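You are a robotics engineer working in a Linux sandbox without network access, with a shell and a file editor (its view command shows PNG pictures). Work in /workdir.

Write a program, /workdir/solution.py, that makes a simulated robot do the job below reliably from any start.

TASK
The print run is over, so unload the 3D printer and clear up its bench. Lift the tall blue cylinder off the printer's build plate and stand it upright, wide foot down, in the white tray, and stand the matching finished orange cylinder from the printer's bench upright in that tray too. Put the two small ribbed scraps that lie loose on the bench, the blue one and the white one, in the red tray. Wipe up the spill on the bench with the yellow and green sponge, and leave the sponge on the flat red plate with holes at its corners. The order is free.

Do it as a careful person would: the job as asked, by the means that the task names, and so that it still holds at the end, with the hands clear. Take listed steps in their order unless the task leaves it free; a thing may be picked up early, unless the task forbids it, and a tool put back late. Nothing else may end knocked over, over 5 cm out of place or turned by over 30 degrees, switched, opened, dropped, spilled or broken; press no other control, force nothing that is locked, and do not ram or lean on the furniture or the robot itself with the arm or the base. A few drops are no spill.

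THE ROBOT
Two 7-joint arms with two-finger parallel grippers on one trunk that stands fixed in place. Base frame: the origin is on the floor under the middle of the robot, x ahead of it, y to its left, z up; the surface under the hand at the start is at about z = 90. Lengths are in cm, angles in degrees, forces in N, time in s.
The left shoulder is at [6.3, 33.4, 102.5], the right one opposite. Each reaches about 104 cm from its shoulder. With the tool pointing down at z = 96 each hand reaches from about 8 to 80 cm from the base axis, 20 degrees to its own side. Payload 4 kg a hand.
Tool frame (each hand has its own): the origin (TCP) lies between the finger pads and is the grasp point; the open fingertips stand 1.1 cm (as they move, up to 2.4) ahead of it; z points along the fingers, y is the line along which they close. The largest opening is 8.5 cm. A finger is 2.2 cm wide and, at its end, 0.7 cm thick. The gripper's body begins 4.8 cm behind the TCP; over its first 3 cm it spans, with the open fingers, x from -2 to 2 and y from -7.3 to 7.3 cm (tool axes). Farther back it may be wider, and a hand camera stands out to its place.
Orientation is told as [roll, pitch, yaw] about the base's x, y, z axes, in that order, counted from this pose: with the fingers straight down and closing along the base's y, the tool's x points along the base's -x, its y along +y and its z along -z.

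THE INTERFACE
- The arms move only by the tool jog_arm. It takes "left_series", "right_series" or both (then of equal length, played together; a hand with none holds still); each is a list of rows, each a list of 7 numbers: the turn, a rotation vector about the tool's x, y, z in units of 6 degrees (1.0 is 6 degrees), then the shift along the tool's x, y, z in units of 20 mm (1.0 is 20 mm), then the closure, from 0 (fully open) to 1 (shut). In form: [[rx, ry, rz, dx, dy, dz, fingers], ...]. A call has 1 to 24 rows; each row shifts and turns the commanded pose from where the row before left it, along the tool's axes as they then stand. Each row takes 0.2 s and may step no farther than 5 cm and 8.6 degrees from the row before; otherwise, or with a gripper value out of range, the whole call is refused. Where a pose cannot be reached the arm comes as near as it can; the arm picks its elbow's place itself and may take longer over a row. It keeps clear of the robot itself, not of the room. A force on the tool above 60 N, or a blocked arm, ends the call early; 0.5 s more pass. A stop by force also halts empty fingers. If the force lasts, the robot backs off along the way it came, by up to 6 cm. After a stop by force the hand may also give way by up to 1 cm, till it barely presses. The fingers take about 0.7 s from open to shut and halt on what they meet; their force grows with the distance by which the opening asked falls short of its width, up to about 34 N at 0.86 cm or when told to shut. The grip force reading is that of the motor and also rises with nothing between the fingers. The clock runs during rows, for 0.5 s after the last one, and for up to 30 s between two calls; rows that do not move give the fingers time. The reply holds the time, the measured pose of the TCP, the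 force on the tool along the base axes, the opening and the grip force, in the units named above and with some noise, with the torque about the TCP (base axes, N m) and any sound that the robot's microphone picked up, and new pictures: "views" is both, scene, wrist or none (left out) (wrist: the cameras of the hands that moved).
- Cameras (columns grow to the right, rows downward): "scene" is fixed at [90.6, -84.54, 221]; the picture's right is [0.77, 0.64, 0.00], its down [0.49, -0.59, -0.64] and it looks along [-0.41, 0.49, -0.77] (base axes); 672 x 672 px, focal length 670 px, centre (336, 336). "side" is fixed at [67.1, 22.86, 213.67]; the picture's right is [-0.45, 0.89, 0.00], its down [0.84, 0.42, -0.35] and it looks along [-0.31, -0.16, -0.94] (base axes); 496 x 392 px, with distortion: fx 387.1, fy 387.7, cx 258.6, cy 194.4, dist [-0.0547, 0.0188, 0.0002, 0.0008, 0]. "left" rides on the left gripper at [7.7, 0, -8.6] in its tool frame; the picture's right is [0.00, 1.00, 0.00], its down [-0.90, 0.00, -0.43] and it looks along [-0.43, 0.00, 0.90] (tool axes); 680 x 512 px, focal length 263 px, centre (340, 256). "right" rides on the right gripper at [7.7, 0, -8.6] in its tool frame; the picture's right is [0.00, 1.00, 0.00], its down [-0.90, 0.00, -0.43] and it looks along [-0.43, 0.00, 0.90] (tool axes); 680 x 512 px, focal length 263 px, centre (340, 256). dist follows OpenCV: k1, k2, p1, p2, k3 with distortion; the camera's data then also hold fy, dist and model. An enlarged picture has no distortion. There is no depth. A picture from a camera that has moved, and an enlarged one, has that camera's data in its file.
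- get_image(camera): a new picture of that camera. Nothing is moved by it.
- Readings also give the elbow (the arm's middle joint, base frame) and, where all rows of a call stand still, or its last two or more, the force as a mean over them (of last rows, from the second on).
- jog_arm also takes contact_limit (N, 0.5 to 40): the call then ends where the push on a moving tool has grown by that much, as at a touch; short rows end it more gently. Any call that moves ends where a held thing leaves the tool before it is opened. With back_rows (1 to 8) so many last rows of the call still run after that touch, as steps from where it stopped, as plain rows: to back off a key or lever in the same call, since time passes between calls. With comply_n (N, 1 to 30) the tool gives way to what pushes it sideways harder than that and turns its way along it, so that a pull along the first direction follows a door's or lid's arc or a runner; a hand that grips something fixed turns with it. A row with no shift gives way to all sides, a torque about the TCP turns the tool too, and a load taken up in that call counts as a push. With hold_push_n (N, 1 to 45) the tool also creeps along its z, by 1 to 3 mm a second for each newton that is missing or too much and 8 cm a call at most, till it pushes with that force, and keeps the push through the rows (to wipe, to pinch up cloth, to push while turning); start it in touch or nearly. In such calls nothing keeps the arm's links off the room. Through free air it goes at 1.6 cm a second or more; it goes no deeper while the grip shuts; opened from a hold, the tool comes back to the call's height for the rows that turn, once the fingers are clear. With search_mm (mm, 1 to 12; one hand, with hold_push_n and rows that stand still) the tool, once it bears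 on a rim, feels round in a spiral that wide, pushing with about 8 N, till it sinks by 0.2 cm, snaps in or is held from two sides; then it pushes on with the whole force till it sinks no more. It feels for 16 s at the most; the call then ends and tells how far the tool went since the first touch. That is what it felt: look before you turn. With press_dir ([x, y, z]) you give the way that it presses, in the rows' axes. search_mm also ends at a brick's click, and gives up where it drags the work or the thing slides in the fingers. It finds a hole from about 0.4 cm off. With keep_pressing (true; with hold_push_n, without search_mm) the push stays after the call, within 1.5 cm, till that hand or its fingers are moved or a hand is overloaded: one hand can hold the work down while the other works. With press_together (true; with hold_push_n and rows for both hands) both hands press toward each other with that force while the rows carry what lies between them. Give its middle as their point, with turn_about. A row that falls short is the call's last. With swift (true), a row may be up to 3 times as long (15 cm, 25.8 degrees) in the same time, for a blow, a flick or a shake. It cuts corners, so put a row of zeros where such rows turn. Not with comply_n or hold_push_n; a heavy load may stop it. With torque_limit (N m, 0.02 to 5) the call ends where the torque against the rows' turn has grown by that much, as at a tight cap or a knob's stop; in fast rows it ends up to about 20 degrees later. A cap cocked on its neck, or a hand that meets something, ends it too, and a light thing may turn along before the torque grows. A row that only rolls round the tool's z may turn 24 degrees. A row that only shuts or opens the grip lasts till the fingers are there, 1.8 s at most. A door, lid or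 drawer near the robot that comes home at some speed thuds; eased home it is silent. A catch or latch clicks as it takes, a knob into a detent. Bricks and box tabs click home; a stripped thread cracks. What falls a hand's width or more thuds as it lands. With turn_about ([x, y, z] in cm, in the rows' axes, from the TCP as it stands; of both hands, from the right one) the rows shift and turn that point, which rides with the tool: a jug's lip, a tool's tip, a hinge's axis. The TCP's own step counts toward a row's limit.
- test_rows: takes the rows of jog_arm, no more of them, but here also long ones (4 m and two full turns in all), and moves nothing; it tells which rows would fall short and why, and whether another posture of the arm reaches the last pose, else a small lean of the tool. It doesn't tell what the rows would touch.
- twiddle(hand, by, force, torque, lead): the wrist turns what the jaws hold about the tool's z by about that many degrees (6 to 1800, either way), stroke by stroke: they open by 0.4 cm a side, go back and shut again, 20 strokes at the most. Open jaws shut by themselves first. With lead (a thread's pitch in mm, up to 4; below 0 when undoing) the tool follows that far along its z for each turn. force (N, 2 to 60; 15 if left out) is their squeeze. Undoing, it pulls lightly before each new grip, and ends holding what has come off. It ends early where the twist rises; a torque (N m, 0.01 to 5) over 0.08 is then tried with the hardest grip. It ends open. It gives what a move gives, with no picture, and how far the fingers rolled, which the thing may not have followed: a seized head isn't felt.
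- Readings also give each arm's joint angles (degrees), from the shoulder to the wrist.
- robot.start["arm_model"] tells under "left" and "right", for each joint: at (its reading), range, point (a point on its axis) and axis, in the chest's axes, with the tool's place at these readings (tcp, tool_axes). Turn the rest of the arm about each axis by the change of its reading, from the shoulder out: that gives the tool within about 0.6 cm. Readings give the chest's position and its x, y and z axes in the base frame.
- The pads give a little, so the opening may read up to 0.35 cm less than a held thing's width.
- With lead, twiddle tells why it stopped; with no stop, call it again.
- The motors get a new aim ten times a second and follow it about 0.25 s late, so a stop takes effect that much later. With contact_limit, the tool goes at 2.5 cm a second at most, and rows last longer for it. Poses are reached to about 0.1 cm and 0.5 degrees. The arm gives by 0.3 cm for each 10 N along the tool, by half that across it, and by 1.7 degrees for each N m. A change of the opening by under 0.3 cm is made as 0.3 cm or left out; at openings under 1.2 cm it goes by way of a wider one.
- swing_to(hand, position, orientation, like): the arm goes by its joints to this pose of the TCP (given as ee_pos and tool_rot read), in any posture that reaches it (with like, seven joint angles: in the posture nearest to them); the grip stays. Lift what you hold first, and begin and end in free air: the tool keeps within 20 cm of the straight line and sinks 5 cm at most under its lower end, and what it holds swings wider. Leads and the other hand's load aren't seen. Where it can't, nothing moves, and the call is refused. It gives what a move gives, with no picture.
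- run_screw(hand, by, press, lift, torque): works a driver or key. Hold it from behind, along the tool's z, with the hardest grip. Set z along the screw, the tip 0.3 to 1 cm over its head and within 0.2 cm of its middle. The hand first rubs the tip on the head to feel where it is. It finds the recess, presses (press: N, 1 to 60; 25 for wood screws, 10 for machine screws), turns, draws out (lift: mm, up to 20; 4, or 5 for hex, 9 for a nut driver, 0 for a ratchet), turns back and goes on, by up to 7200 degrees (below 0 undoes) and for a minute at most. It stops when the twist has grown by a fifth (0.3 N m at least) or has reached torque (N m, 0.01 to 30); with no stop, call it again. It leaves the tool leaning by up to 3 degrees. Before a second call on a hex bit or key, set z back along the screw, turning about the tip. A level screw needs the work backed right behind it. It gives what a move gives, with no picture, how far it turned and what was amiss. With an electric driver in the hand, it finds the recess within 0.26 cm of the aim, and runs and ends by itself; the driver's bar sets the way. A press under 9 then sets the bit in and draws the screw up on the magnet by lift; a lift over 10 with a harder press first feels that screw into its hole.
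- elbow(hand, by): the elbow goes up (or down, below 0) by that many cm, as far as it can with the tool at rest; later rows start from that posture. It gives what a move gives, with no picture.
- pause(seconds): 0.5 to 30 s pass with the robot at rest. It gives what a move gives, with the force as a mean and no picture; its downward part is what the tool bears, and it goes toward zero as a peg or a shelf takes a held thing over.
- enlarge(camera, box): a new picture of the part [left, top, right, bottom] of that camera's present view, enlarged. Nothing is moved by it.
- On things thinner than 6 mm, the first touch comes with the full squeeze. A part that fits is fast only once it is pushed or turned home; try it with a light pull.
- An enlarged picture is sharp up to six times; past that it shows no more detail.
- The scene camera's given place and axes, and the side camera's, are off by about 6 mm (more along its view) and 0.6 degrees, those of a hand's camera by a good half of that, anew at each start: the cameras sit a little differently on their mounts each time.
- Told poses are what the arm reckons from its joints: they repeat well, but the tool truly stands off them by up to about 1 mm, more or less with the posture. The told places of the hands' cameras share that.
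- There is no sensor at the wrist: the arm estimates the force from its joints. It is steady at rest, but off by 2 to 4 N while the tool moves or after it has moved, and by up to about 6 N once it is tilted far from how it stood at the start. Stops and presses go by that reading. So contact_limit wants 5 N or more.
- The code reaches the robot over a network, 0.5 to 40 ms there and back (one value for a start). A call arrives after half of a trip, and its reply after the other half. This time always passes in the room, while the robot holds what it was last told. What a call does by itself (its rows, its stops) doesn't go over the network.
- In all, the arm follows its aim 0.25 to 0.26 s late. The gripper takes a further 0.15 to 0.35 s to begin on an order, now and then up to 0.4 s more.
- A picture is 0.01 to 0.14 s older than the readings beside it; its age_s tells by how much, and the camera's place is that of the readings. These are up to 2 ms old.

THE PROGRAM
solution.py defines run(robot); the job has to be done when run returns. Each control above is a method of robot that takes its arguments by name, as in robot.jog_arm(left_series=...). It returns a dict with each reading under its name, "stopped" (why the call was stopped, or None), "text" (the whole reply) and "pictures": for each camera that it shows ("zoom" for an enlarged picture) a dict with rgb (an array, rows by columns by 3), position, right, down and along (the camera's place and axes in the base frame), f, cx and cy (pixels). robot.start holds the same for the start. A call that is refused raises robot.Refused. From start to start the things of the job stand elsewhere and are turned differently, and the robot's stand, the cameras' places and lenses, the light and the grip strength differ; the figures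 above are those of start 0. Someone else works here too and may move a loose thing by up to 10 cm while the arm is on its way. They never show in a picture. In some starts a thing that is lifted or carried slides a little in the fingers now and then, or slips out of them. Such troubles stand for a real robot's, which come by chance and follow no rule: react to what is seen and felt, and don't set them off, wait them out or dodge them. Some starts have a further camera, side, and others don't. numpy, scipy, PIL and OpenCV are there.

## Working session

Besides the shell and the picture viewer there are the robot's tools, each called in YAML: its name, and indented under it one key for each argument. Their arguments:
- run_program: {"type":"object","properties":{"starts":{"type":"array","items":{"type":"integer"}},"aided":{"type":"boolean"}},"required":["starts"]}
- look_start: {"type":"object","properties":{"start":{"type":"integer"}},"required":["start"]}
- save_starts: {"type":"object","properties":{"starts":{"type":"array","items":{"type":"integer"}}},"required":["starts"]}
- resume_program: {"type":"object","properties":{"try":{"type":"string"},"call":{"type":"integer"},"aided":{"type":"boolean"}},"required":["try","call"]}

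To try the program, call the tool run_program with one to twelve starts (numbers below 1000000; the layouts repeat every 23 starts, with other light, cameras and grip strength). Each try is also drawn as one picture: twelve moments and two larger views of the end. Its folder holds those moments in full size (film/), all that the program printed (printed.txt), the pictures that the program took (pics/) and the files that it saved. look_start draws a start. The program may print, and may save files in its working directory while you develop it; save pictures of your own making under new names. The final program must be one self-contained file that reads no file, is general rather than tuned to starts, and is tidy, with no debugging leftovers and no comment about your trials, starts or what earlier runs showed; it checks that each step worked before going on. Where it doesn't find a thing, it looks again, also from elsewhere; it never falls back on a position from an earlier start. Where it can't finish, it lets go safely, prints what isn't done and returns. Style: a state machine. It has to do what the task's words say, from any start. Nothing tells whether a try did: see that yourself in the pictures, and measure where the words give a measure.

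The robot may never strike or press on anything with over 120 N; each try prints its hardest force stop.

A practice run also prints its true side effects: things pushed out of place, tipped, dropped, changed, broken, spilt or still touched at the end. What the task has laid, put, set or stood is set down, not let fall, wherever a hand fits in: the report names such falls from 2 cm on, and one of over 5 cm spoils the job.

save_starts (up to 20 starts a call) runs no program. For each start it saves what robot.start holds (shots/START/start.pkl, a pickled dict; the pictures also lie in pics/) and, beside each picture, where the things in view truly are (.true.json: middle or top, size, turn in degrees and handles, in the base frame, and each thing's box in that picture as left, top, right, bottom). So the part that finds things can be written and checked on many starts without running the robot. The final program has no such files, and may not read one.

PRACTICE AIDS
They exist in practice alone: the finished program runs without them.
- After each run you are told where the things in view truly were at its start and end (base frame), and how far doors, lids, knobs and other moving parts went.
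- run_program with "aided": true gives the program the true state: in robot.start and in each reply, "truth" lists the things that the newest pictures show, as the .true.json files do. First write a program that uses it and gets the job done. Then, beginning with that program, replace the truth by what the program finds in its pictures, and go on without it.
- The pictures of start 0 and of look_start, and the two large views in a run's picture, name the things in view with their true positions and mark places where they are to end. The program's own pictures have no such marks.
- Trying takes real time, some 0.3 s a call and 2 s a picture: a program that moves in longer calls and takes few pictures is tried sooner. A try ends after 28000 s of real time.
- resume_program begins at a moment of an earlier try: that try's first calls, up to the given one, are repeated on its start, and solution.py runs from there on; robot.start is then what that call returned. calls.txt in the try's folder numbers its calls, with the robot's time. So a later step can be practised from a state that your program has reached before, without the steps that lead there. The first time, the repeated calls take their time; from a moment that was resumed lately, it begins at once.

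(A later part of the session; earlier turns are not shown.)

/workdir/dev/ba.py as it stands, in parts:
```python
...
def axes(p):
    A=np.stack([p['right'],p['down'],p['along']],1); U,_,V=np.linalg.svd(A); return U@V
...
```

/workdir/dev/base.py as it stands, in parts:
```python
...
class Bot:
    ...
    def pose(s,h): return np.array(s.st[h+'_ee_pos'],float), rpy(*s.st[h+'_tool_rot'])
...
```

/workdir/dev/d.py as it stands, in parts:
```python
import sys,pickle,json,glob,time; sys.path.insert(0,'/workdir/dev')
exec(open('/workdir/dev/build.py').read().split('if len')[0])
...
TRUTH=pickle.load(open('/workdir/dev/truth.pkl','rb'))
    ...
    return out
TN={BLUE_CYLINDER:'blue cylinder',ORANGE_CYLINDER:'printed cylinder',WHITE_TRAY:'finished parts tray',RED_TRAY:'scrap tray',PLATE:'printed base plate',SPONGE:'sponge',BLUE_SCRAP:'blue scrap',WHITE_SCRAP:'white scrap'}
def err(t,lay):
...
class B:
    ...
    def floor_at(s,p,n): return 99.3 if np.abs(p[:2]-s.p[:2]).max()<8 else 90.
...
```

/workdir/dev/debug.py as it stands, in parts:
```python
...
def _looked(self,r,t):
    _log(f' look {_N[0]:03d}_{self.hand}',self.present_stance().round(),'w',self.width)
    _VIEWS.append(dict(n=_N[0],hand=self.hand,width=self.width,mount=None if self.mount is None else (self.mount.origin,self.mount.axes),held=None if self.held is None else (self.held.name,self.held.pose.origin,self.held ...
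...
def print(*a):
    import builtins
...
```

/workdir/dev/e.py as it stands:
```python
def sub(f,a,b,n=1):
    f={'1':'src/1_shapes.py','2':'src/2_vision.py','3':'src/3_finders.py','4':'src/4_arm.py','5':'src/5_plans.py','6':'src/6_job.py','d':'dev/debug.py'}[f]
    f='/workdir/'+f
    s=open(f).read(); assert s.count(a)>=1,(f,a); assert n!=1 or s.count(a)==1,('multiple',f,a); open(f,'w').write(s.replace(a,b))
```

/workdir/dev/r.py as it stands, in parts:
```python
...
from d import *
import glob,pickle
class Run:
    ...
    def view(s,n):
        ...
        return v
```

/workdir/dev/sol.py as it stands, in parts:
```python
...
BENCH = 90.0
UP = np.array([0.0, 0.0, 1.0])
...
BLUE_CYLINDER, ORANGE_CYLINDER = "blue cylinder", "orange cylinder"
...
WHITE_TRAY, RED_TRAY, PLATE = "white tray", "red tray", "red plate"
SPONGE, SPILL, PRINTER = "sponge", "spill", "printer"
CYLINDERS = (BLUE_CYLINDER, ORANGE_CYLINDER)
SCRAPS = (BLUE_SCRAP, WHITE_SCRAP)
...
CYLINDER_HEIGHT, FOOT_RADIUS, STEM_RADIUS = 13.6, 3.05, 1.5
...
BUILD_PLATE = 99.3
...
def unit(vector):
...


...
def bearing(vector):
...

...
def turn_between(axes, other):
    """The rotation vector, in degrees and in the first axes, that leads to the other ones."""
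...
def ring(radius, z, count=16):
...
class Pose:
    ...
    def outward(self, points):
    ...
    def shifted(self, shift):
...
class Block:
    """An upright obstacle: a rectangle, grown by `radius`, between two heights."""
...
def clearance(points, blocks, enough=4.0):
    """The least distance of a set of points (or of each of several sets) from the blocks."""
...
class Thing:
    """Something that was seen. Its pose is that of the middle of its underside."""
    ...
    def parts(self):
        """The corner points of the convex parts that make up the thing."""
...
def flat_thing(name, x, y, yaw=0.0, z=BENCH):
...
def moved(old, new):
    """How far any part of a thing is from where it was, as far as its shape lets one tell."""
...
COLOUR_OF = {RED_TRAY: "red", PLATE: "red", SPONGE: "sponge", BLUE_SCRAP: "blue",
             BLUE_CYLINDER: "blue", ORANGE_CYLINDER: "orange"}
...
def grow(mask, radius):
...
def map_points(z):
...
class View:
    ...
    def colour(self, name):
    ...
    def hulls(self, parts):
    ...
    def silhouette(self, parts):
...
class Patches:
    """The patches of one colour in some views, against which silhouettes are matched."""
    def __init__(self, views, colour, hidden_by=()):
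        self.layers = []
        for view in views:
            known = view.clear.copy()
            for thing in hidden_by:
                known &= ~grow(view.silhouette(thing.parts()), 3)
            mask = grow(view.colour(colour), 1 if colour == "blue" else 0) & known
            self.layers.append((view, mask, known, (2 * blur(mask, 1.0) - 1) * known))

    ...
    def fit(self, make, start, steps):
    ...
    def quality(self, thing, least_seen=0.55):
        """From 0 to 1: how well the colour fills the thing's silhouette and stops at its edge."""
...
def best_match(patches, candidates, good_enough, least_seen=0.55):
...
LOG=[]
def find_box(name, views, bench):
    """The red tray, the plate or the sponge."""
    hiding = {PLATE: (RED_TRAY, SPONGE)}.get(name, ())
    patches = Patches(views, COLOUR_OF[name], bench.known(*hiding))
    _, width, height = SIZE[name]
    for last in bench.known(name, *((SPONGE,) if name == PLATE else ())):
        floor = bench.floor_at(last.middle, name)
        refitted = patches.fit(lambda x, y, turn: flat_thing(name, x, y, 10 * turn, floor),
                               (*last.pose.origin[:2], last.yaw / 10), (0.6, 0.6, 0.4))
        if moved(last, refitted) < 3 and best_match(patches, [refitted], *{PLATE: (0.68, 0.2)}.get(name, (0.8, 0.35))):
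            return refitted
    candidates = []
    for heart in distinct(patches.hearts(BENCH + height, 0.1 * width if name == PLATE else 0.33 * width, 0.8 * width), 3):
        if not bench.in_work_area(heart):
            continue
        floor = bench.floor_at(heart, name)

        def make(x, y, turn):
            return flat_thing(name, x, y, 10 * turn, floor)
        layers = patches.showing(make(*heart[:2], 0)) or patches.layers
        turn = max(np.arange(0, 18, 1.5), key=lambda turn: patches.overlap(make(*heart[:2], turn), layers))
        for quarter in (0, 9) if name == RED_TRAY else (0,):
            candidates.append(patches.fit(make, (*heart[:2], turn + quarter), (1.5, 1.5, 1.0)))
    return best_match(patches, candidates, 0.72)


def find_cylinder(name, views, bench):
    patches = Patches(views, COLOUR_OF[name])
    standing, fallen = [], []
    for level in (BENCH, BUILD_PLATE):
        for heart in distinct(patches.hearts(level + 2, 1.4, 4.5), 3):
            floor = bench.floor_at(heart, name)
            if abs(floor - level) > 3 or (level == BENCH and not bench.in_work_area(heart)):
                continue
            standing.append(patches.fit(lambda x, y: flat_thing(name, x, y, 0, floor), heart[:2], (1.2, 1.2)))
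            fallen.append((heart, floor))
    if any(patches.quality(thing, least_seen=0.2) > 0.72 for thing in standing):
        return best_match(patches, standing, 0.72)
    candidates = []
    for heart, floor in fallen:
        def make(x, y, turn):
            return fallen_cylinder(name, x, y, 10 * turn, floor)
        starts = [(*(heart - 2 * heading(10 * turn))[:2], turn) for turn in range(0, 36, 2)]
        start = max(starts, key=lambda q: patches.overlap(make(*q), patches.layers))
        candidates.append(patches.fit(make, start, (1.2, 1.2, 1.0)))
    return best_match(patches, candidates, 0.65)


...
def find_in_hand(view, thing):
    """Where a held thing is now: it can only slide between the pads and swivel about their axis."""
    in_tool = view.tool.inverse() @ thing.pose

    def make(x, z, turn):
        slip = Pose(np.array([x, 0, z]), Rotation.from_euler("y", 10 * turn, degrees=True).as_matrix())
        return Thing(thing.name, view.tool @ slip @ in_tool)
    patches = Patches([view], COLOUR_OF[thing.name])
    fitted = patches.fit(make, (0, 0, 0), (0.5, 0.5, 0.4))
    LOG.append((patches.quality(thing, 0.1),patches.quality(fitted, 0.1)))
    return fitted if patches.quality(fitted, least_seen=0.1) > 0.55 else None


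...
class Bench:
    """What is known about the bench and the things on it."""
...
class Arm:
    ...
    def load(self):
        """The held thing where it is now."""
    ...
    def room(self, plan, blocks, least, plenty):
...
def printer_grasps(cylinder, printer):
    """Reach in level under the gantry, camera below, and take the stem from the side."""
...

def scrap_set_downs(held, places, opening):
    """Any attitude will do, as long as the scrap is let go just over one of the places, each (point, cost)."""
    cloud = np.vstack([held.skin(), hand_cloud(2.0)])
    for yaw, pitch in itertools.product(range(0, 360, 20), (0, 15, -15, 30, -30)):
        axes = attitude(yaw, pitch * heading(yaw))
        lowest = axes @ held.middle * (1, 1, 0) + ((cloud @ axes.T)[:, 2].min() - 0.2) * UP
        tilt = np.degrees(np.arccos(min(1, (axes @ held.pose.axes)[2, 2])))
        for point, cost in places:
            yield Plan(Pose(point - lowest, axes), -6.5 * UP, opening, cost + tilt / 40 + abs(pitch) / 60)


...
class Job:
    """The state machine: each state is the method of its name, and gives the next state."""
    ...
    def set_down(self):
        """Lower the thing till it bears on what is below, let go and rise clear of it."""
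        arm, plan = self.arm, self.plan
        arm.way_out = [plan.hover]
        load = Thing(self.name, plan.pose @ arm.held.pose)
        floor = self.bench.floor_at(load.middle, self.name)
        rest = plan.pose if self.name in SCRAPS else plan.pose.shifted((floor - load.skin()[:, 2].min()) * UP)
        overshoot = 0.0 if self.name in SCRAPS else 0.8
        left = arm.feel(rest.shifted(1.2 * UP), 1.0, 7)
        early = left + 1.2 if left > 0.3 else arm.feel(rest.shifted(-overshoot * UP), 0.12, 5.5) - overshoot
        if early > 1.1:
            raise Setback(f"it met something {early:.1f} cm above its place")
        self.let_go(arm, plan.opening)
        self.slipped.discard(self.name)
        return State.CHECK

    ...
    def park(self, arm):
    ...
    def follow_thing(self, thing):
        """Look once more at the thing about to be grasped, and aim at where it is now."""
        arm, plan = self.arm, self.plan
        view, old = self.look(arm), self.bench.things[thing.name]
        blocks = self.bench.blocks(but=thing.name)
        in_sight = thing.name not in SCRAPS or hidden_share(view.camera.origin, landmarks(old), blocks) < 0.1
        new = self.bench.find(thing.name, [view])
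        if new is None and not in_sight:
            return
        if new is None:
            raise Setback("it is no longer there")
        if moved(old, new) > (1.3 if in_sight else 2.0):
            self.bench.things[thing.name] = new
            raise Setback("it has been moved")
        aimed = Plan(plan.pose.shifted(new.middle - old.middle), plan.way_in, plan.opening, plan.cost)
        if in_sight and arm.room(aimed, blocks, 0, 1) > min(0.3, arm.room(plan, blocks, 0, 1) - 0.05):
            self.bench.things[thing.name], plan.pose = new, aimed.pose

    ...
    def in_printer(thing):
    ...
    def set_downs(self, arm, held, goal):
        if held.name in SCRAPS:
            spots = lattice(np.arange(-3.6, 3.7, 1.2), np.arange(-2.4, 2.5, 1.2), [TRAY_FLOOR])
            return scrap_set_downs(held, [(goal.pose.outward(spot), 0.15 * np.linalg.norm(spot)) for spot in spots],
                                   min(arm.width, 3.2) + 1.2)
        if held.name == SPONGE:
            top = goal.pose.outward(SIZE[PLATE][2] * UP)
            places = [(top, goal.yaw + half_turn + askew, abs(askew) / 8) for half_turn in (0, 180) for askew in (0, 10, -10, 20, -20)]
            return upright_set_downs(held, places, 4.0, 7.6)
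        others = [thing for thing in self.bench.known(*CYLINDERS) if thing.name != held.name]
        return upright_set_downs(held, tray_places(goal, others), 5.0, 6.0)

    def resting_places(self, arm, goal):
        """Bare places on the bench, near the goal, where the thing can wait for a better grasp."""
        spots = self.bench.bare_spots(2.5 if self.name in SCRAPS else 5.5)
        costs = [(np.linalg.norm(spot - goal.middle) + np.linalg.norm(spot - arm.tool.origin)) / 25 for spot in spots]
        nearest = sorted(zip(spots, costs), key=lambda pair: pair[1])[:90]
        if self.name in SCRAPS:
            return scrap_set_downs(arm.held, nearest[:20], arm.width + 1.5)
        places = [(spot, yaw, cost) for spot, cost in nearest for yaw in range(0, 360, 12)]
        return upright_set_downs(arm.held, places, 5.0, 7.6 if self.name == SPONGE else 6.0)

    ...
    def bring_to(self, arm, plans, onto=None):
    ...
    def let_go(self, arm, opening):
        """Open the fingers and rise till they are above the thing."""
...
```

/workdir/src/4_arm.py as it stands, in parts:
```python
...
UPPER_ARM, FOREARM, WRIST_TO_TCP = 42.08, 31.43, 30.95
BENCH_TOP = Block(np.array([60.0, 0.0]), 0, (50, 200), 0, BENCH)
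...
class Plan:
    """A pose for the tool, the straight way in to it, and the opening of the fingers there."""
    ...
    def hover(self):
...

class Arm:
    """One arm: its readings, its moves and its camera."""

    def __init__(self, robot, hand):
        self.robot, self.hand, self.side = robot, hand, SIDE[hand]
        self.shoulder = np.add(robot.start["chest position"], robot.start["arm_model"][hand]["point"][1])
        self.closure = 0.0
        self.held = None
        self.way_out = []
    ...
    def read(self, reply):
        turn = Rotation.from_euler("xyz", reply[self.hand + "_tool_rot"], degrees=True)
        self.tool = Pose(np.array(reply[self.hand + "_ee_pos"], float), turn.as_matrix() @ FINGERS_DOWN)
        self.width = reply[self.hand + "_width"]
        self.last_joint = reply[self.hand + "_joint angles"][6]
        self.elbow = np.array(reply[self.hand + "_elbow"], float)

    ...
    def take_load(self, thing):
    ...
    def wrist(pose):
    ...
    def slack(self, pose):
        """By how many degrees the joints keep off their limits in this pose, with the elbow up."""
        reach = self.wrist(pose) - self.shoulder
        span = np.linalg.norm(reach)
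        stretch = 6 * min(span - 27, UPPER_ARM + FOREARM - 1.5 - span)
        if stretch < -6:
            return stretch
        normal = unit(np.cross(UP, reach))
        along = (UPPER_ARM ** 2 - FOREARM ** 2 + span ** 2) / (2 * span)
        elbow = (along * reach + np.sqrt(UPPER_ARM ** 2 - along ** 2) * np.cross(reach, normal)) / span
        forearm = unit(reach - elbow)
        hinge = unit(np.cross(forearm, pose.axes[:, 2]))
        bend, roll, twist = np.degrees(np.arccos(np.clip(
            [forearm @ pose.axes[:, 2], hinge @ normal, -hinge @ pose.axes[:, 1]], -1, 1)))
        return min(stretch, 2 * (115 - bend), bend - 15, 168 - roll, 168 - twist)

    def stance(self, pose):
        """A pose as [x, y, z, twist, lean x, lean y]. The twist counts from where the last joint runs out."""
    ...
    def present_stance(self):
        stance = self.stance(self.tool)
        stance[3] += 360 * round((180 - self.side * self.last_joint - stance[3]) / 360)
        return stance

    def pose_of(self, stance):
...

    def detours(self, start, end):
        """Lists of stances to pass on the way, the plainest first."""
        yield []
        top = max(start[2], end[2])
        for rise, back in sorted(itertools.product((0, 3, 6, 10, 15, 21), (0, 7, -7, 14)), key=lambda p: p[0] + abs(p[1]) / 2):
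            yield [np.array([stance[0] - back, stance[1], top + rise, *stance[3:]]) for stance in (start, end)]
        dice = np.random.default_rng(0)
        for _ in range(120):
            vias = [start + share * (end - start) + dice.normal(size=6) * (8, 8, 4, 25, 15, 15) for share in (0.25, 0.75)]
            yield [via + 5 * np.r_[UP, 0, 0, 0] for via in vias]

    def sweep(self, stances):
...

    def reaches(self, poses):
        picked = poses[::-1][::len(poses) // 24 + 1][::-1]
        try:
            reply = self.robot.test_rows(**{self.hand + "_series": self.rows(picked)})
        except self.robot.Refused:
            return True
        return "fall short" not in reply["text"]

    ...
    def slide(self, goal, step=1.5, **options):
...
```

```bash
cd /workdir; grep -h "MOVED\|test:" runs/011_*/log.txt | cut -c1-260 | head; for s in 0 6; do echo "--- $s"; awk '/== REACH white scrap/{p=1} /== FIND blue scrap/{exit} p{print}' runs/011_start$s/log.txt | cut -c1-150 | grep -v "^== CHOOSE\|PRINT\|litter\|SETBACK" | head -34; done; grep -h "in hand" runs/011_*/log.txt | sed 's/array//g' | awk '{print}' | cut -c10-70 | paste - - | head -20
```

```text
  test: left hand would fall short: row 13 (row 13: the arm would meet the robot's body; short by 2.3 cm and 4.0 degrees; another posture of the arm reaches the last pose)
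  test: left hand would fall short: row 13 (row 13: the arm would meet the robot's body; short by 1.7 cm and 2.0 degrees; another posture of the arm reaches the last pose)
  test: left hand would fall short: row 5, 6, 7 (row 5: joint 1 at its end (1 is at the shoulder); short by 0.8 cm and 1.0 degrees; another posture of the arm reaches the last pose)
  test: left hand would fall short: row 6, 7, 8 (row 6: joint 1, 6 at its end (1 is at the shoulder); short by 2.9 cm and 2.0 degrees; another posture of the arm reaches the last pose)
  test: left hand would fall short: row 9, 10 (row 9: joint 1 at its end (1 is at the shoulder); short by 2.7 cm and 2.0 degrees; another posture of the arm reaches the last pose)
  test: left hand would fall short: row 6, 7 (row 6: joint 1 at its end (1 is at the shoulder); short by 2.9 cm and 0.0 degrees; another posture of the arm reaches the last pose)
  test: left hand would fall short: row 6, 7, 8 (row 6: joint 1, 6 at its end (1 is at the shoulder); short by 1.9 cm and 0.0 degrees; another posture of the arm reaches the last pose)
  test: left hand would fall short: row 9, 10, 12 (row 9: joint 1 at its end (1 is at the shoulder); short by 1.5 cm and 0.0 degrees; another posture of the arm reaches the last pose)
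  test: left hand would fall short: row 6, 7 (row 6: joint 1 at its end (1 is at the shoulder); short by 1.7 cm and 2.0 degrees; another posture of the arm reaches the last pose)
  test: left hand would fall short: row 6, 7 (row 6: joint 1 at its end (1 is at the shoulder); short by 3.5 cm and 4.0 degrees; another posture of the arm reaches the last pose)
--- 0
== REACH white scrap call 31 cpu 4
  fingers 4.23 4.24
  grasp right [ 33.98 -52.22  92.58 174.13   0.     0.  ] open 4.23 room 3.0 0.2s
== GRIP white scrap call 34 cpu 4
 look 035_right [ 34. -52. 100. 174.  -0.  -0.] w 4.24
  find white scrap [ 34.03 -52.36  90.  ] yaw 142 area 4.9 | [[((3.6), ([ 34., -52.]), 4.9)]]
  feel left 0.14 [ 34.02 -52.22  92.56]
  fingers 0 1.4
== CARRY white scrap call 41 cpu 4
  stop row 9 (right hand): the held thing left the tool; the commanded  [ 36.16 -31.34  99.65] w 0.0
== RECOVER white scrap call 43 cpu 4
== FIND white scrap call 44 cpu 4
 look 049_left [ 45.  15. 116.  45.   0.   0.] w 8.52
  find red tray [42.25 14.35 90.  ] yaw 171 | [(0.96)]
 look 054_right [ 32. -31. 110. 175.   0.   0.] w 0.0
  find white scrap [ 32.17 -33.96  90.  ] yaw 175 area 5.8 | [[((2.9), ([ 32., -34.]), 5.8)]]
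== REACH white scrap call 54 cpu 5
  fingers 4.43 4.49
  grasp right [ 32.17 -33.96  92.58 181.14   0.     0.  ] open 4.43 room 1.13 0.1s
== GRIP white scrap call 57 cpu 5
 look 058_right [ 32. -34. 100. 181.  -0.   0.] w 4.49
  find white scrap [ 32.03 -33.93  90.  ] yaw 159 area 6.1 | [[((3.2), ([ 32., -34.]), 6.1)]]
  feel left 0.03 [ 32.04 -33.95  92.56]
  fingers 0 2.11
== CARRY white scrap call 64 cpu 5
  place (array([42.06, 13.17, 93.15, 47.51,  0.  ,  0.  ]), np.float64(0.94)) 0.1s
 look 067_right [ 42.  13. 100.  48.  -0.  -0.] w 2.11
  find red tray [42.38 14.3  90.  ] yaw 171 | [(0.98)]
== SET_DOWN white scrap call 67 cpu 5
  feel left 0.11 [42.01 13.08 94.32]
  feel left 0.06 [42.08 13.19 93.1 ]
  fingers 3.31 3.29
== CHECK white scrap call 71 cpu 5
 look 077_left [ 46.  15. 110.  45.   0.  -0.] w 8.52
--- 6
== REACH white scrap call 31 cpu 4
  fingers 4.9 4.92
  grasp right [ 32.31 -51.62  92.58 194.89   0.     0.  ] open 4.9 room 2.13 0.2s
== GRIP white scrap call 34 cpu 4
 look 035_right [ 32. -52. 100. 195.  -0.   0.] w 4.92
  find white scrap [ 32.53 -51.68  90.  ] yaw 74 area 5.2 | [[((3.5), ([ 33., -52.]), 5.2)]]
  feel left 0.05 [ 32.57 -51.7   92.59]
  fingers 0 1.81
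== CARRY white scrap call 41 cpu 4
  stop row 16 (right hand): the held thing left the tool; the commanded [ 38.98 -13.83  99.62] w 0.0
== RECOVER white scrap call 43 cpu 4
== FIND white scrap call 44 cpu 4
 look 049_left [ 48.  24. 117.  52.   0.  -0.] w 8.51
  find red tray [45.24 21.89 90.  ] yaw 27 | [(0.97)]
 look 054_right [ 35. -14. 110. 145.   0.  -0.] w 0.0
  find white scrap [ 36.73 -20.36  90.  ] yaw 90 area 5.5 | [[((3.0), ([ 37., -20.]), 5.5)]]
 look 057_right [ 33. -20. 110. 155.  -0.   0.] w 0.0
  find white scrap [ 36.8  -20.27  90.  ] yaw 90 area 5.4 | [[((3.1), ([ 37., -20.]), 5.4)]]
== REACH white scrap call 57 cpu 5
  fingers 4.33 4.31
  grasp right [ 36.8  -20.27  92.58  66.64   0.     0.  ] open 4.33 room 3.0 0.1s
== GRIP white scrap call 60 cpu 5
 look 061_right [ 37. -20.  99.  66.  -0.  -0.] w 4.31
  find white scrap [ 36.85 -20.12  90.  ] yaw 90 area 5.3 | [[((3.4), ([ 37., -20.]), 5.3)]]
  feel left 0.05 [ 36.87 -20.16  92.61]
  fingers 0 2.13
== CARRY white scrap call 67 cpu 5
  place (array([ 44.13,  22.75,  93.47, 319.58,  14.1 ,   5.13]), np.float64(0.84)) 0.3s
 look 072_right [ 44.  23. 100. 319.  15.   5.] w 2.13
  find red tray [45.14 21.79 90.  ] yaw 27 | [(0.94)]
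== SET_DOWN white scrap call 72 cpu 6
  feel left 0.06 [44.13 22.71 94.71]
  feel left 0.1 [44.05 22.75 93.41]
  fingers 3.33 3.36
 (([0.15, 0.  , 0.27]), ([ 0., -1.,  0.])) [0.9  0.96]	 (([ 0.05, -0.  ,  0.02]), ([ 0., -0.,  0.])) [0.96 0.96]
 (([-0.  , -0.  ,  0.14]), ([ 0., -2.,  0.])) [0.94 0.95]	 (([0.02, 0.  , 0.02]), ([ 0., -0.,  0.])) [0.97 0.97]
 (([ 0.18, -0.  ,  0.26]), ([ 0., -2., -0.])) [0.9  0.96]	 (([-0.08,  0.  , -0.01]), ([-0.,  0.,  0.])) [0.95 0.96]
 (([-0.03,  0.  ,  0.03]), ([-0.,  0.,  0.])) [0.95 0.95]	 (([ 0.26, -0.  ,  0.54]), ([ 2., -6.,  0.])) [0.84 0.93]
 (([0.14, 0.  , 0.21]), ([-0., -2., -0.])) [0.92 0.96]	 (([ 0.04, -0.  ,  0.11]), ([-0., -0., -0.])) [0.94 0.96]
 (([-0.1 ,  0.  , -0.06]), ([0., 0., 0.])) [0.94 0.95]	 (([0.33, 0.  , 0.43]), ([ 2., -6.,  0.])) [0.83 0.92]
 (([-0.24,  0.  , -0.23]), ([-1.,  2., -0.])) [0.89 0.93]	 (([ 0.22, -0.  ,  0.19]), ([ 1., -2.,  0.])) [0.9  0.92]
 (([-0.02, -0.  ,  0.1 ]), ([-0.,  0., -0.])) [0.91 0.91]	 (([-0.56,  0.  ,  0.14]), ([-1.,  4., -0.])) [0.89 0.92]
 (([0.17, 0.  , 0.23]), ([ 0.,  1., -0.])) [0.9  0.96]	 (([-0.01, -0.  , -0.07]), ([ 0.,  1., -0.])) [0.94 0.95]
 (([-0.03,  0.  ,  0.01]), ([ 0.,  0., -0.])) [0.95 0.95]	 (([0.34, 0.  , 0.41]), ([ 3., -5., -0.])) [0.82 0.91]
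 (([0.09, 0.  , 0.31]), ([-0., -1.,  0.])) [0.91 0.96]	 (([-0.05, -0.  ,  0.09]), ([-0., -1.,  0.])) [0.96 0.96]
 (([-0.04, -0.  ,  0.01]), ([-0., -0.,  0.])) [0.95 0.96]	 (([-0.01, -0.  , -0.11]), ([0., 3., 0.])) [0.95 0.98]
 (([0.13, 0.  , 1.03]), ([-0., -6., -0.])) [0.75 0.95]	 (([-0.01, -0.  , -0.57]), ([0., 2., 0.])) [0.86 0.93]
 (([-0.06, -0.  ,  0.18]), ([-0., -0., -0.])) [0.91 0.92]	 (([0.07, 0.  , 0.28]), ([0., 0., 0.])) [0.91 0.96]
 (([-0.07,  0.  ,  0.05]), ([-0., -2., -0.])) [0.94 0.95]	 (([ 0.08, -0.  ,  0.01]), ([0., 1., 0.])) [0.85 0.86]
 (([ 0.21, -0.  ,  0.54]), ([ 3., -5., -0.])) [0.82 0.93]	
```

```bash
cd /workdir && for s in 2 3 5 7; do awk '/== GRIP orange/{p=1} /== CHECK orange/{exit} p{print}' runs/011_start$s/log.txt | grep "feel left\|in hand\|stop\|look" | cut -c1-130 | tail -7; done; grep -n -A3 -B2 "joint 1" runs/011_*/log.txt | cut -c1-150 | grep -v "test:" | head -24; python3 -c "
import pickle
s=pickle.load(open('shots/0/start.pkl','rb'))
for h in ('left','right'): print(h,s['arm_model'][h]['range'],s['arm_model'][h]['at'],s['arm_model'][h]['point'][:2])"
```

```text
 look 192_right [ 32. -52. 110.  50.   0.  -0.] w 7.49
 look 194_right [ 32. -52. 107.  51.   0.   0.] w 7.49
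  feel left 0.09 [ 31.97 -52.15 100.57]
 look 203_right [ 37. -21. 106.  43.   1.   0.] w 3.08
  in hand (array([ 0.26, -0.  ,  0.54]), array([ 2., -6.,  0.])) [0.84 0.93]
  feel left 0.1 [ 36.96 -21.26 102.91]
  feel left 0.12 [ 36.94 -21.2  101.08]
 look 218_right [ 31.  -8. 122.  34.   0.  -0.] w 3.08
  in hand (array([-0.02, -0.  ,  0.1 ]), array([-0.,  0., -0.])) [0.91 0.91]
 look 221_right [ 31.  -9. 106.  47.   1.  -5.] w 3.08
  in hand (array([-0.56,  0.  ,  0.14]), array([-1.,  4., -0.])) [0.89 0.92]
  feel left 0.04 [ 31.16  -9.02 103.1 ]
  stop row 17 (right hand): the force on the tool changed by as much as [ 31.23  -9.04 101.35] w 3.08
  feel left 0.26 [ 31.23  -9.04 101.35]
 look 194_right [ 44. -48. 107.  51.   0.  -0.] w 7.57
  feel left 0.1 [ 44.15 -48.16 100.52]
 look 203_right [ 41. -11. 106.  38.  -0.   0.] w 3.08
  in hand (array([0.34, 0.  , 0.41]), array([ 3., -5., -0.])) [0.82 0.91]
  feel left 0.14 [ 40.78 -11.42 102.9 ]
  stop row 18 (right hand): the force on the tool changed by as much as [ 40.68 -11.37 100.98] w 3.08
  feel left 0.17 [ 40.68 -11.37 100.98]
 look 197_right [ 26. -41. 110.  52.   0.  -0.] w 7.51
 look 199_right [ 26. -42. 107.  52.   0.  -0.] w 7.51
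  feel left 0.05 [ 25.98 -41.59 100.57]
 look 208_right [ 39. -15. 106.  41.   0.   0.] w 3.07
  in hand (array([ 0.21, -0.  ,  0.54]), array([ 3., -5., -0.])) [0.82 0.93]
  feel left 0.08 [ 39.45 -14.93 103.03]
  feel left 0.11 [ 39.51 -14.96 101.04]
runs/011_start6/log.txt-75-  find red tray [45.22 21.86 90.  ] yaw 27 | [(0.95)]
runs/011_start6/log.txt-76-  litter [([45.5, 23.2], [0.7, 1.3]), ([43.7, 22.5], [0.7, 1.4]), ([47.5, 18.3], [1.1, 1.0])]
runs/011_start6/log.txt-80-  route left [ 53.   2. 110.  54.   0.   0.] None 0.0s
runs/011_start6/log.txt-84-  route left [ 52.   3. 110.  73.   0.   0.] None 0.0s
runs/011_start6/log.txt-88-  route left [ 51.   4. 110.  93.   0.   0.] None 0.0s
runs/011_start6/log.txt-92-  route left [ 50.   4. 110. 113.   0.   0.] None 0.0s
runs/011_start6/log.txt-93- look 102_right [ 53.  -2. 110. 285.   0.  -0.] w 3.36
runs/011_start6/log.txt-94-  find blue scrap [49.57  0.34 90.  ] yaw 5 area 4.0 | [[((3.0), ([50.,  0.]), 4.0)]]
left [[-175.0, 175.0], [-126.0, 126.0], [-175.0, 175.0], [2.0, 145.0], [-175.0, 175.0], [-117.0, 117.0], [-175.0, 175.0]] [33.64, 8.78, -3.08, 69.79, 0.44, 101.41, 143.44] [[6.0, 33.0, -12.84], [6.3, 33.45, 0.0]]
right [[-175.0, 175.0], [-126.0, 126.0], [-175.0, 175.0], [2.0, 145.0], [-175.0, 175.0], [-117.0, 117.0], [-175.0, 175.0]] [31.69, 0.08, 3.86, 72.62, 0.0, 107.33, 152.15] [[6.0, -33.0, -12.84], [6.28, -33.46, 0.0]]
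```

```bash
cd /workdir && cat > dev/t2.py <<'E'
from r import *
out=[]
for run,n in (('011_start2',203),('011_start7',208)):
    R=Run(run); v=R.view(n); 
    im=cv2.imread(R.info[n]['file']); im=(255*(im/255.)**.7).astype('uint8')
    m=v.colour('orange'); m2=cv2.cvtColor(m.astype('uint8')*180+v.clear.astype('uint8')*60,cv2.COLOR_GRAY2BGR)
    for i in (im,m2):
        i=cv2.resize(i,None,fx=2,fy=2)
        for h in v.hulls(v.held.parts()): cv2.polylines(i,[(h*2+.5).astype(np.int32)],True,(0,255,0))
        out.append(i[330:900,520:840])
cv2.imwrite('/tmp/a.png',np.hstack(out))
E
python3 dev/t2.py; grep -h "^ look.*left\|route left" runs/011_start6/log.txt | cut -c1-70 | head -12
```

```text
 look 012_left [ 35.  14. 125.  34.   0.  -0.] w 8.51
 look 015_left [ 33.  45. 125.  21.  -0.   0.] w 8.51
 look 018_left [ 30.  58. 125.  38.   0.  -0.] w 8.51
 look 026_left [ 48.  24. 117.  52.   0.  -0.] w 8.51
 look 049_left [ 48.  24. 117.  52.   0.  -0.] w 8.51
 look 082_left [ 48.  25. 110.  51.  -0.   0.] w 8.51
 look 085_left [ 47.  24. 117.  52.   0.  -0.] w 8.51
  route left [ 53.   2. 110.  54.   0.   0.] None 0.0s
  route left [ 52.   3. 110.  73.   0.   0.] None 0.0s
  route left [ 51.   4. 110.  93.   0.   0.] None 0.0s
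  route left [ 50.   4. 110. 113.   0.   0.] None 0.0s
 look 108_left [ 50.   0. 100.  37.  -0.  -0.] w 3.95
```

View /tmp/a.png

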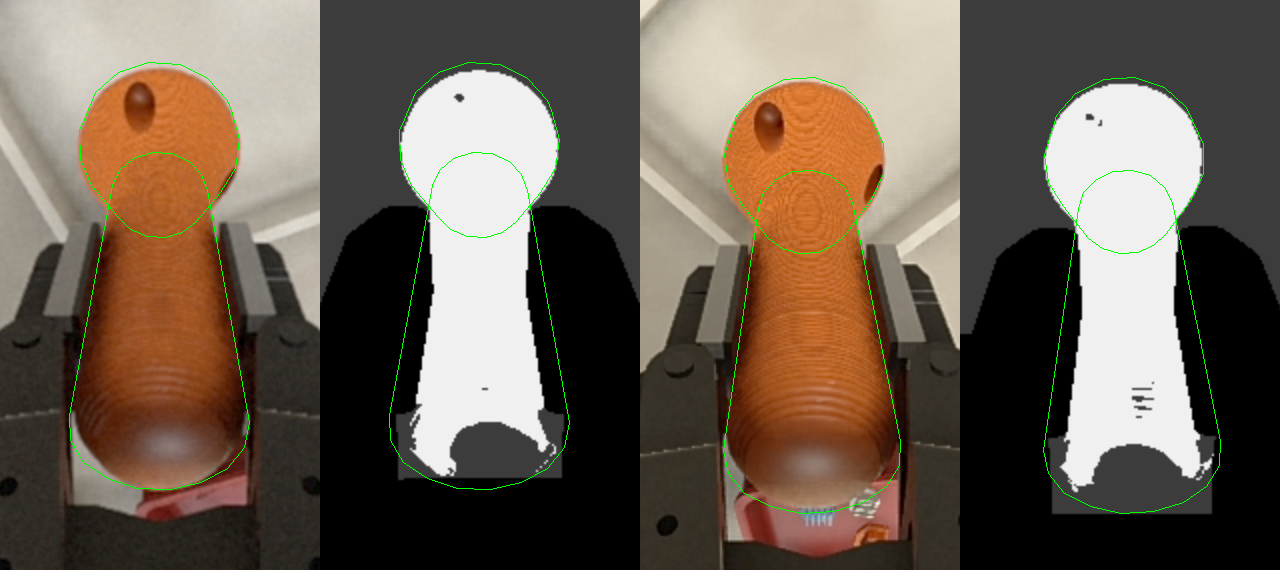

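```bash
cd /workdir && cat > /tmp/p.py <<'E'
import sys; sys.path.insert(0,'/workdir/dev')
from e import sub
# in-hand
sub('3','''        for view in views:
            known = view.clear.copy()
            for thing in hidden_by:
                known &= ~grow(view.silhouette(thing.parts()), 3)
''','''        for view in views:
            known = view.clear & ~grow(view.silhouette(hidden_by), 3)
''')
sub('3','''    patches = Patches(views, COLOUR_OF[name], bench.known(*hiding))''','''    patches = Patches(views, COLOUR_OF[name], [part for thing in bench.known(*hiding) for part in thing.parts()])''')
sub('3','''    patches = Patches([view], COLOUR_OF[thing.name])
    fitted = patches.fit(make, (0, 0, 0), (0.5, 0.5, 0.4))
    LOG.append((patches.quality(thing, 0.1),patches.quality(fitted, 0.1)))
    return fitted if patches.quality(fitted, least_seen=0.1) > 0.55 else None
''','''    glossy_tip = [thing.pose.outward(ring(1.8, CYLINDER_HEIGHT - 0.4))] if thing.name in CYLINDERS else []
    patches = Patches([view], COLOUR_OF[thing.name], glossy_tip)
    fitted = patches.fit(make, (0, 0, 0), (0.5, 0.5, 0.4))
    before, after = (patches.quality(guess, least_seen=0.1) for guess in (thing, fitted))
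    LOG.append((before,after))
    if after < 0.55:
        return None
    return fitted if after > before + 0.08 else thing
''')
# cylinder seeds
sub('3','''    standing, fallen = [], []
    for level''','''    standing, fallen = [], []
    for last in bench.known(name):
        floor = bench.floor_at(last.middle, name)
        refitted = patches.fit(lambda x, y: flat_thing(name, x, y, 0, floor), last.pose.origin[:2], (0.6, 0.6))
        if moved(last, refitted) < 5 and best_match(patches, [refitted], 0.8, least_seen=0.4):
            return refitted
    for level''')
sub('6','''        if moved(old, new) > (1.3 if in_sight else 2.0):''','''        if self.in_printer(new):
            sight = unit((new.middle - view.camera.origin) * (1, 1, 0))
            doubt = 0.4 + 0.003 * np.linalg.norm(new.middle - view.camera.origin) ** 2
            error = np.clip((new.middle - old.middle) @ sight, -doubt, doubt) if doubt > 1.5 else 0
            new = Thing(new.name, new.pose.shifted(-error * sight))
        if moved(old, new) > (1.3 if in_sight and not self.in_printer(new) else 2.0):''')
sub('6',"overshoot = 0.0 if self.name in SCRAPS else 0.8","overshoot = 0.0 if self.name in SCRAPS else 1.5")
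sub('d',"self.present_stance().round(),'w',self.width)","self.present_stance().round().astype(int).tolist(),'w',self.width,'j',np.round(self.joints).astype(int).tolist())")
sub('4','''        self.last_joint = reply[self.hand + "_joint angles"][6]''','''        self.joints = reply[self.hand + "_joint angles"]''')
sub('4','self.side * self.last_joint','self.side * self.joints[6]')
# planner
s=open('/workdir/src/4_arm.py').read()
a=s.index('    def detours('); b=s.index('    def reaches(')
s=s[:a]+'''    def sweep(self, start, end):
        """The poses, a row apart, from one stance to another."""
        fine = [self.pose_of(stance) for stance in np.linspace(start, end, 4)]
        turn = max(np.linalg.norm(turn_between(a.axes, b.axes)) for a, b in zip(fine, fine[1:]))
        turn = max(3 * turn, abs(end[3] - start[3]) / 2)
        count = int(max(np.linalg.norm(end[:3] - start[:3]) / 3.3, turn / 6.0)) + 1
        return [self.pose_of(stance) for stance in np.linspace(start, end, count + 1)]

    def route(self, goal, blocks, margin=2.5):
        """Poses that lead to the goal clear of everything, or None."""
        start, end, cloud = self.present_stance(), self.stance(goal), self.cloud()
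        blocks = blocks + [BENCH_TOP]
        ends = [(pose.origin, clearance(pose.outward(cloud), blocks, margin)) for pose in (self.tool, goal)]
        least_slack = min(0, self.slack(self.tool) - 2)

        def passable(*stances):
            for poses in (self.sweep(a, b) for a, b in zip(stances, stances[1:])):
                if any(self.slack(pose) < least_slack for pose in poses):
                    return False
                points = np.array([pose.outward(cloud) for pose in poses])
                origins = np.array([pose.origin for pose in poses])
                wanted = np.min([room + 0.15 * np.linalg.norm(origins - origin, axis=1) for origin, room in ends], 0)
                wanted = np.minimum(wanted, margin) - 0.15
                points = np.concatenate([points, (points[1:] + points[:-1]) / 2])
                if np.any(clearance(points, blocks, margin) < np.r_[wanted, np.minimum(wanted[1:], wanted[:-1]) - 0.1]):
                    return False
            return True

        for stances in itertools.islice(ways_between(start, end, passable), 4):
            poses = [pose for a, b in zip(stances, stances[1:]) for pose in self.sweep(a, b)[1:]]
            if self.reaches(poses):
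                return poses
        return None

'''+s[b:]
a=s.index('class Arm:')
s=s[:a]+'''def ways_between(start, end, passable):
    """Passable chains of stances: first the plain ones that rise over things, then ones found by search."""
    top = max(start[2], end[2])
    lifts = sorted(itertools.product((0, 3, 6, 10, 15, 21), (0, 7, -7, 14)), key=lambda p: p[0] + abs(p[1]) / 2)
    plain = [[]] + [[np.array([stance[0] - back, stance[1], top + rise, *stance[3:]]) for stance in (start, end)]
                    for rise, back in lifts]
    chains = ([start, *vias, end] for vias in plain)
    yield from itertools.islice((chain for chain in chains if passable(*chain)), 2)
    dice = np.random.default_rng(0)
    while (chain := search_way(start, end, passable, dice)) is not None:
        short = [chain[0]]
        while len(chain) > 1:
            skip = next(i for i in range(len(chain) - 1, 0, -1) if i == 1 or passable(chain[0], chain[i]))
            chain = chain[skip:]
            short.append(chain[0])
        yield short


def search_way(start, end, passable, dice):
    """Grow a tree of passable steps from either end till the two can be joined."""
    weights = np.array([1, 1, 1, 0.25, 0.35, 0.35])
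    trees = [[[start]], [[end]]]

    def nearest(tree, stance):
        return min(tree, key=lambda branch: np.linalg.norm((branch[-1] - stance) * weights))
    for turn in range(400):
        target = start + dice.uniform(-0.1, 1.1, 6) * (end - start) + dice.normal((0, 0, 6, 0, 0, 0), (10, 10, 6, 35, 18, 18))
        branch = nearest(trees[turn % 2], target)
        step = (target - branch[-1]) * min(1, dice.uniform(4, 20) / np.linalg.norm((target - branch[-1]) * weights))
        if passable(branch[-1], branch[-1] + step):
            branch = branch + [branch[-1] + step]
            trees[turn % 2].append(branch)
            other = nearest(trees[1 - turn % 2], branch[-1])
            if passable(branch[-1], other[-1]):
                return (branch + other[::-1])[::-1 if turn % 2 else 1]
    return None


'''+s[a:]
open('/workdir/src/4_arm.py','w').write(s)
sub('4','''        reach = self.wrist(pose) - self.shoulder
        span = np.linalg.norm(reach)
        stretch = 6 * min(span - 27, UPPER_ARM + FOREARM - 1.5 - span)
''','''        wrist = self.wrist(pose)
        reach = wrist - self.shoulder
        span = np.linalg.norm(reach)
        off_trunk = max(wrist[0] - 7, self.side * wrist[1] - 45)
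        stretch = 6 * min(span - 27, UPPER_ARM + FOREARM - 1.5 - span, off_trunk)
''')
sub('5','''def scrap_set_downs(held, places, opening):''','''def scrap_set_downs(arm, held, places, opening):''')
sub('5','''        for point, cost in places:
            yield Plan(Pose(point - lowest, axes), -6.5 * UP, opening, cost + tilt / 40 + abs(pitch) / 60)''','''        effort = abs(arm.stance(Pose(places[0][0] - lowest, axes))[3] - arm.present_stance()[3]) / 120
        for point, cost in places:
            yield Plan(Pose(point - lowest, axes), -6.5 * UP, opening, cost + tilt / 40 + abs(pitch) / 60 + effort)''')
sub('6','return scrap_set_downs(held, [(goal','return scrap_set_downs(arm, held, [(goal')
sub('6','return scrap_set_downs(arm.held, nearest','return scrap_set_downs(arm, arm.held, nearest')
E
python3 /tmp/p.py && ls dev && cat > dev/k.py <<'E'
"""kinematic mock for planning tests"""
from d import *
START=pickle.load(open('/workdir/shots/0/start.pkl','rb'))
class FakeRobot:
    class Refused(Exception): pass
    start=START
def bench_of(l):
    b=Bench(); T=TRUTH[l]; c=T['blue cylinder']['centre']
    b.things[PRINTER]=flat_thing(PRINTER,c[0],c[1],0,0)
    for n,k in TN.items():
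        if k not in T: continue
        t=T[k]; y=t.get('yaw') or 0
        if n==SPONGE:
            cc=np.array(t['corners']); y=bearing(cc[1]-cc[0]) if np.linalg.norm((cc[1]-cc[0])[:2])>7.5 else bearing(cc[2]-cc[1])
        b.things[n]=flat_thing(n,*t['centre'][:2],y,BUILD_PLATE if n==BLUE_CYLINDER else BENCH)
        if n in SCRAPS: b.things[n].outline=b.things[n].pose.outward(ring(1,0.5,8)*(1.35,1.05,1))
    b.things[SPILL]=flat_thing(SPILL,c[0]-54.3,c[1]+5.3); b.things[SPILL].outline=b.things[SPILL].pose.outward(ring(3.8,0))
    b.clutter=[Block(np.array([c[0]+x,c[1]+y]),0,h,90,96.5,.2) for x,y,h in ((-28.3,-40.2,(3,1.5)),(-26.8,24.8,(1.2,1.2)),(-31.3,30.8,(1.8,1.8)),(-27,58,(4,5.4)))]
    g=map_points(BENCH); b.bare=(g[...,0]>c[0]-63)&(g[...,0]<c[0]-21)
    return b
def job_of(l):
    j=Job.__new__(Job); j.arms=[Arm(FakeRobot,h) for h in ('right','left')]; j.bench=bench_of(l)
    j.arm,j.name,j.plan=j.arms[0],None,None; j.done,j.slipped,j.tries=set(),set(),Counter(); j.wiped=False
    for a in j.arms: put(a,a.pose_of(np.array([23,a.side*58,124,100,0,0.])))
    return j
def put(a,pose):
    a.tool=pose; a.joints=list(a.joints); a.joints[6]=a.side*(180-a.stance(pose)[3])
    reach=a.wrist(pose)-a.shoulder; span=np.linalg.norm(reach); n=unit(np.cross(UP,reach)); al=(UPPER_ARM**2-FOREARM**2+span**2)/(2*span)
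    a.elbow=a.shoulder+(al*reach+np.sqrt(max(0,UPPER_ARM**2-al**2))*np.cross(reach,n))/span
ROWS=[0]
def _move(a,poses,**k):
    for p in poses:
        t=np.linalg.norm(turn_between(a.tool.axes,p.axes)); d=np.linalg.norm(p.origin-a.tool.origin)
        assert t<8.5 and d<4.9,(t,d)
        put(a,p); ROWS[0]+=1
Arm.move=_move; Arm.reaches=lambda a,p:True
def _f(a,o): a.width=max(o,3.0)
Arm.fingers=_f
E
cat > dev/t3.py <<'E'
from k import *
for l in range(23):
    j=job_of(l); j.name=BLUE_CYLINDER; t=time.time(); ROWS[0]=0
    j.reach(); a=j.arm; a.slide(j.plan.pose); a.width=3.0; a.take_load(j.bench.things.pop(j.name)); a.slide(j.plan.hover.shifted(.8*UP))
    r0=ROWS[0]; t1=time.time(); goal=j.bench.things[WHITE_TRAY]
    ok=j.bring_to(a,j.set_downs(a,a.held,goal)); how='direct'
    if not ok: ok=j.bring_to(a,j.resting_places(a,goal)); how='bench'
    r1=ROWS[0]; t2=time.time()
    a.slide(j.plan.pose); j.let_go(a,6); st=a.present_stance().round()
    try: j.park(a); p='parked'
    except Setback: p='STUCK'
    print(l,a.hand,how,ok,st,'wrist',a.wrist(j.plan.pose).round(),'slack',round(a.slack(j.plan.pose)),p,r0,r1-r0,ROWS[0]-r1,f'{t1-t:.1f} {t2-t1:.1f} {time.time()-t2:.1f}')
E
python3 dev/t3.py
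```

```text
ba.py
base.py
build.py
c.png
cal.pkl
cal2.pkl
crop.py
d.py
debug.py
e.py
e1.py
e2.py
e3.py
e4.py
e5.py
fcal.py
m1.png
m2.png
m3.png
m4.png
mont.py
pic.py
r.py
sol.py
summ.py
t1.py
t2.py
tile.py
truth.pkl
u.py
0 left direct True [ 24. -11. 107. 282. -27. -82.] wrist [ 33.  18. 103.] slack 25 parked 84 65 40 0.1 0.4 0.2
1 left direct True [ 37. -19. 107. 271. -40. -76.] wrist [ 52.   8. 103.] slack 58 parked 80 62 39 0.0 0.5 0.2
2 left direct True [ 26. -19. 107. 290. -27. -82.] wrist [ 36.  10. 103.] slack 60 parked 79 64 36 0.1 0.2 0.2
3 left direct True [ 31.  -9. 107. 263. -40. -76.] wrist [ 46.  18. 103.] slack 52 parked 79 62 36 0.1 0.1 0.2
4 left direct True [ 41. -11. 107.  97.  84.  18.] wrist [ 11. -17. 103.] slack 23 parked 75 25 57 0.1 0.3 0.6
5 left direct True [ 30. -13. 107. 307.   3. -86.] wrist [ 29.  17. 103.] slack 5 parked 79 72 35 0.1 0.6 0.0
6 left direct True [ 28.  -5. 107. 268. -27. -82.] wrist [ 37.  24. 103.] slack 33 parked 77 66 34 0.1 0.2 0.1
7 left direct True [ 39. -13. 107. 314.  18. -84.] wrist [ 33.  17. 103.] slack 25 parked 79 76 33 0.0 0.4 0.0
8 left direct True [ 27.  -9. 107. 257. -53. -68.] wrist [ 46.  15. 103.] slack 47 parked 83 61 39 0.1 0.3 0.2
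9 left direct True [ 32.  -8. 107. 296.   3. -86.] wrist [ 31.  23. 103.] slack 1 parked 80 72 34 0.0 0.4 0.0
10 left direct True [ 42. -19. 107. 304.   3. -86.] wrist [ 41.  11. 103.] slack 47 parked 84 75 34 0.1 0.3 0.0
11 left direct True [ 23. -15. 107. 257. -64. -58.] wrist [ 46.   6. 103.] slack 43 parked 83 59 40 0.1 0.5 0.2
12 left direct True [ 39. -19. 107. 306.   3. -86.] wrist [ 38.  12. 103.] slack 45 parked 79 71 34 0.0 0.6 0.0
13 left direct True [ 38. -15. 107.  37.  68. -53.] wrist [ 14.   4. 103.] slack 19 parked 79 13 52 0.0 0.5 0.2
14 left direct True [ 25. -13. 107. 296. -12. -85.] wrist [ 29.  18. 103.] slack 4 parked 87 68 35 0.1 5.0 0.0
15 left direct True [ 35.  -8. 107. 251. -53. -68.] wrist [ 54.  16. 103.] slack 36 parked 75 59 52 0.1 0.2 0.2
16 left direct True [ 32. -11. 107. 275. -27. -82.] wrist [ 41.  18. 103.] slack 61 parked 76 65 35 0.0 0.1 0.2
17 left direct True [ 36.  -7. 107. 262. -35. -79.] wrist [ 48.  21. 103.] slack 51 parked 76 62 35 0.1 0.2 0.2
18 left direct True [ 23.  -5. 107. 246. -64. -58.] wrist [ 46.  16. 103.] slack 38 parked 83 60 37 0.1 0.4 0.2Traceback (most recent call last):
  File "/workdir/dev/t3.py", line 4, in <module>
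    j.reach(); a=j.arm; a.slide(j.plan.pose); a.width=3.0; a.take_load(j.bench.things.pop(j.name)); a.slide(j.plan.hover.shifted(.8*UP))
    ~~~~~~~^^
  File "/workdir/dev/sol.py", line 1390, in reach
    raise Setback("there is no clear way to grasp it")
sol.Setback: there is no clear way to grasp it
```

```bash
cd /workdir && cat > dev/t4.py <<'E'
from k import *
j=job_of(19); print({n:t.pose.origin[:2].round(1).tolist() for n,t in j.bench.things.items()})
t=j.bench.things[BLUE_CYLINDER]; blocks=j.bench.blocks(BLUE_CYLINDER)
for a in j.arms:
  for p in printer_grasps(t,j.bench.things[PRINTER]):
    s=(a.slack(p.pose),a.slack(p.hover))
    if s[0]>-10 and abs(bearing(p.way_in)-bearing(p.pose.axes[:,2]))<.1: print(a.hand,round(bearing(p.pose.axes[:,2])),round(bearing(p.way_in)),np.round(s),round(float(a.room(p,blocks,-9,3)),1),np.linalg.norm(a.wrist(p.hover)-a.shoulder).round(1))
E
python3 dev/t4.py
```

```text
{'printer': [78.3, -37.3], 'blue cylinder': [78.3, -37.3], 'orange cylinder': [18.0, -85.0], 'white tray': [25.8, -58.5], 'red tray': [40.9, -32.6], 'red plate': [36.0, -11.8], 'sponge': [24.7, -4.2], 'blue scrap': [54.7, -60.1], 'white scrap': [37.3, -96.3], 'spill': [24.0, -32.0]}
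right -24 -24 [32.  9.] -1.4 28.5
right -20 -20 [ 25. -11.] -0.4 25.1
right -16 -16 [ 17. -29.] 0.6 22.2
right -12 -12 [  8. -43.] 1.4 19.8
right -8 -8 [ -1. -53.] 1.4 18.2
right -4 -4 [-10. -57.] 1.4 17.5
right 0 0 [ -5. -55.] 1.4 17.9
right 0 0 [ -5. -55.] 1.4 17.9
right 0 0 [ -5. -55.] 1.4 17.9
right 4 4 [  4. -47.] 0.4 19.2
right 8 8 [ 13. -34.] -0.6 21.3
right 12 12 [ 21. -18.] -1.4 24.0
right 16 16 [29.  1.] -2.3 27.2
right 20 20 [36. 22.] -3.1 30.7
right 24 24 [43. 45.] -3.8 34.4
left -24 -24 [-7. 42.] -1.4 50.4
```

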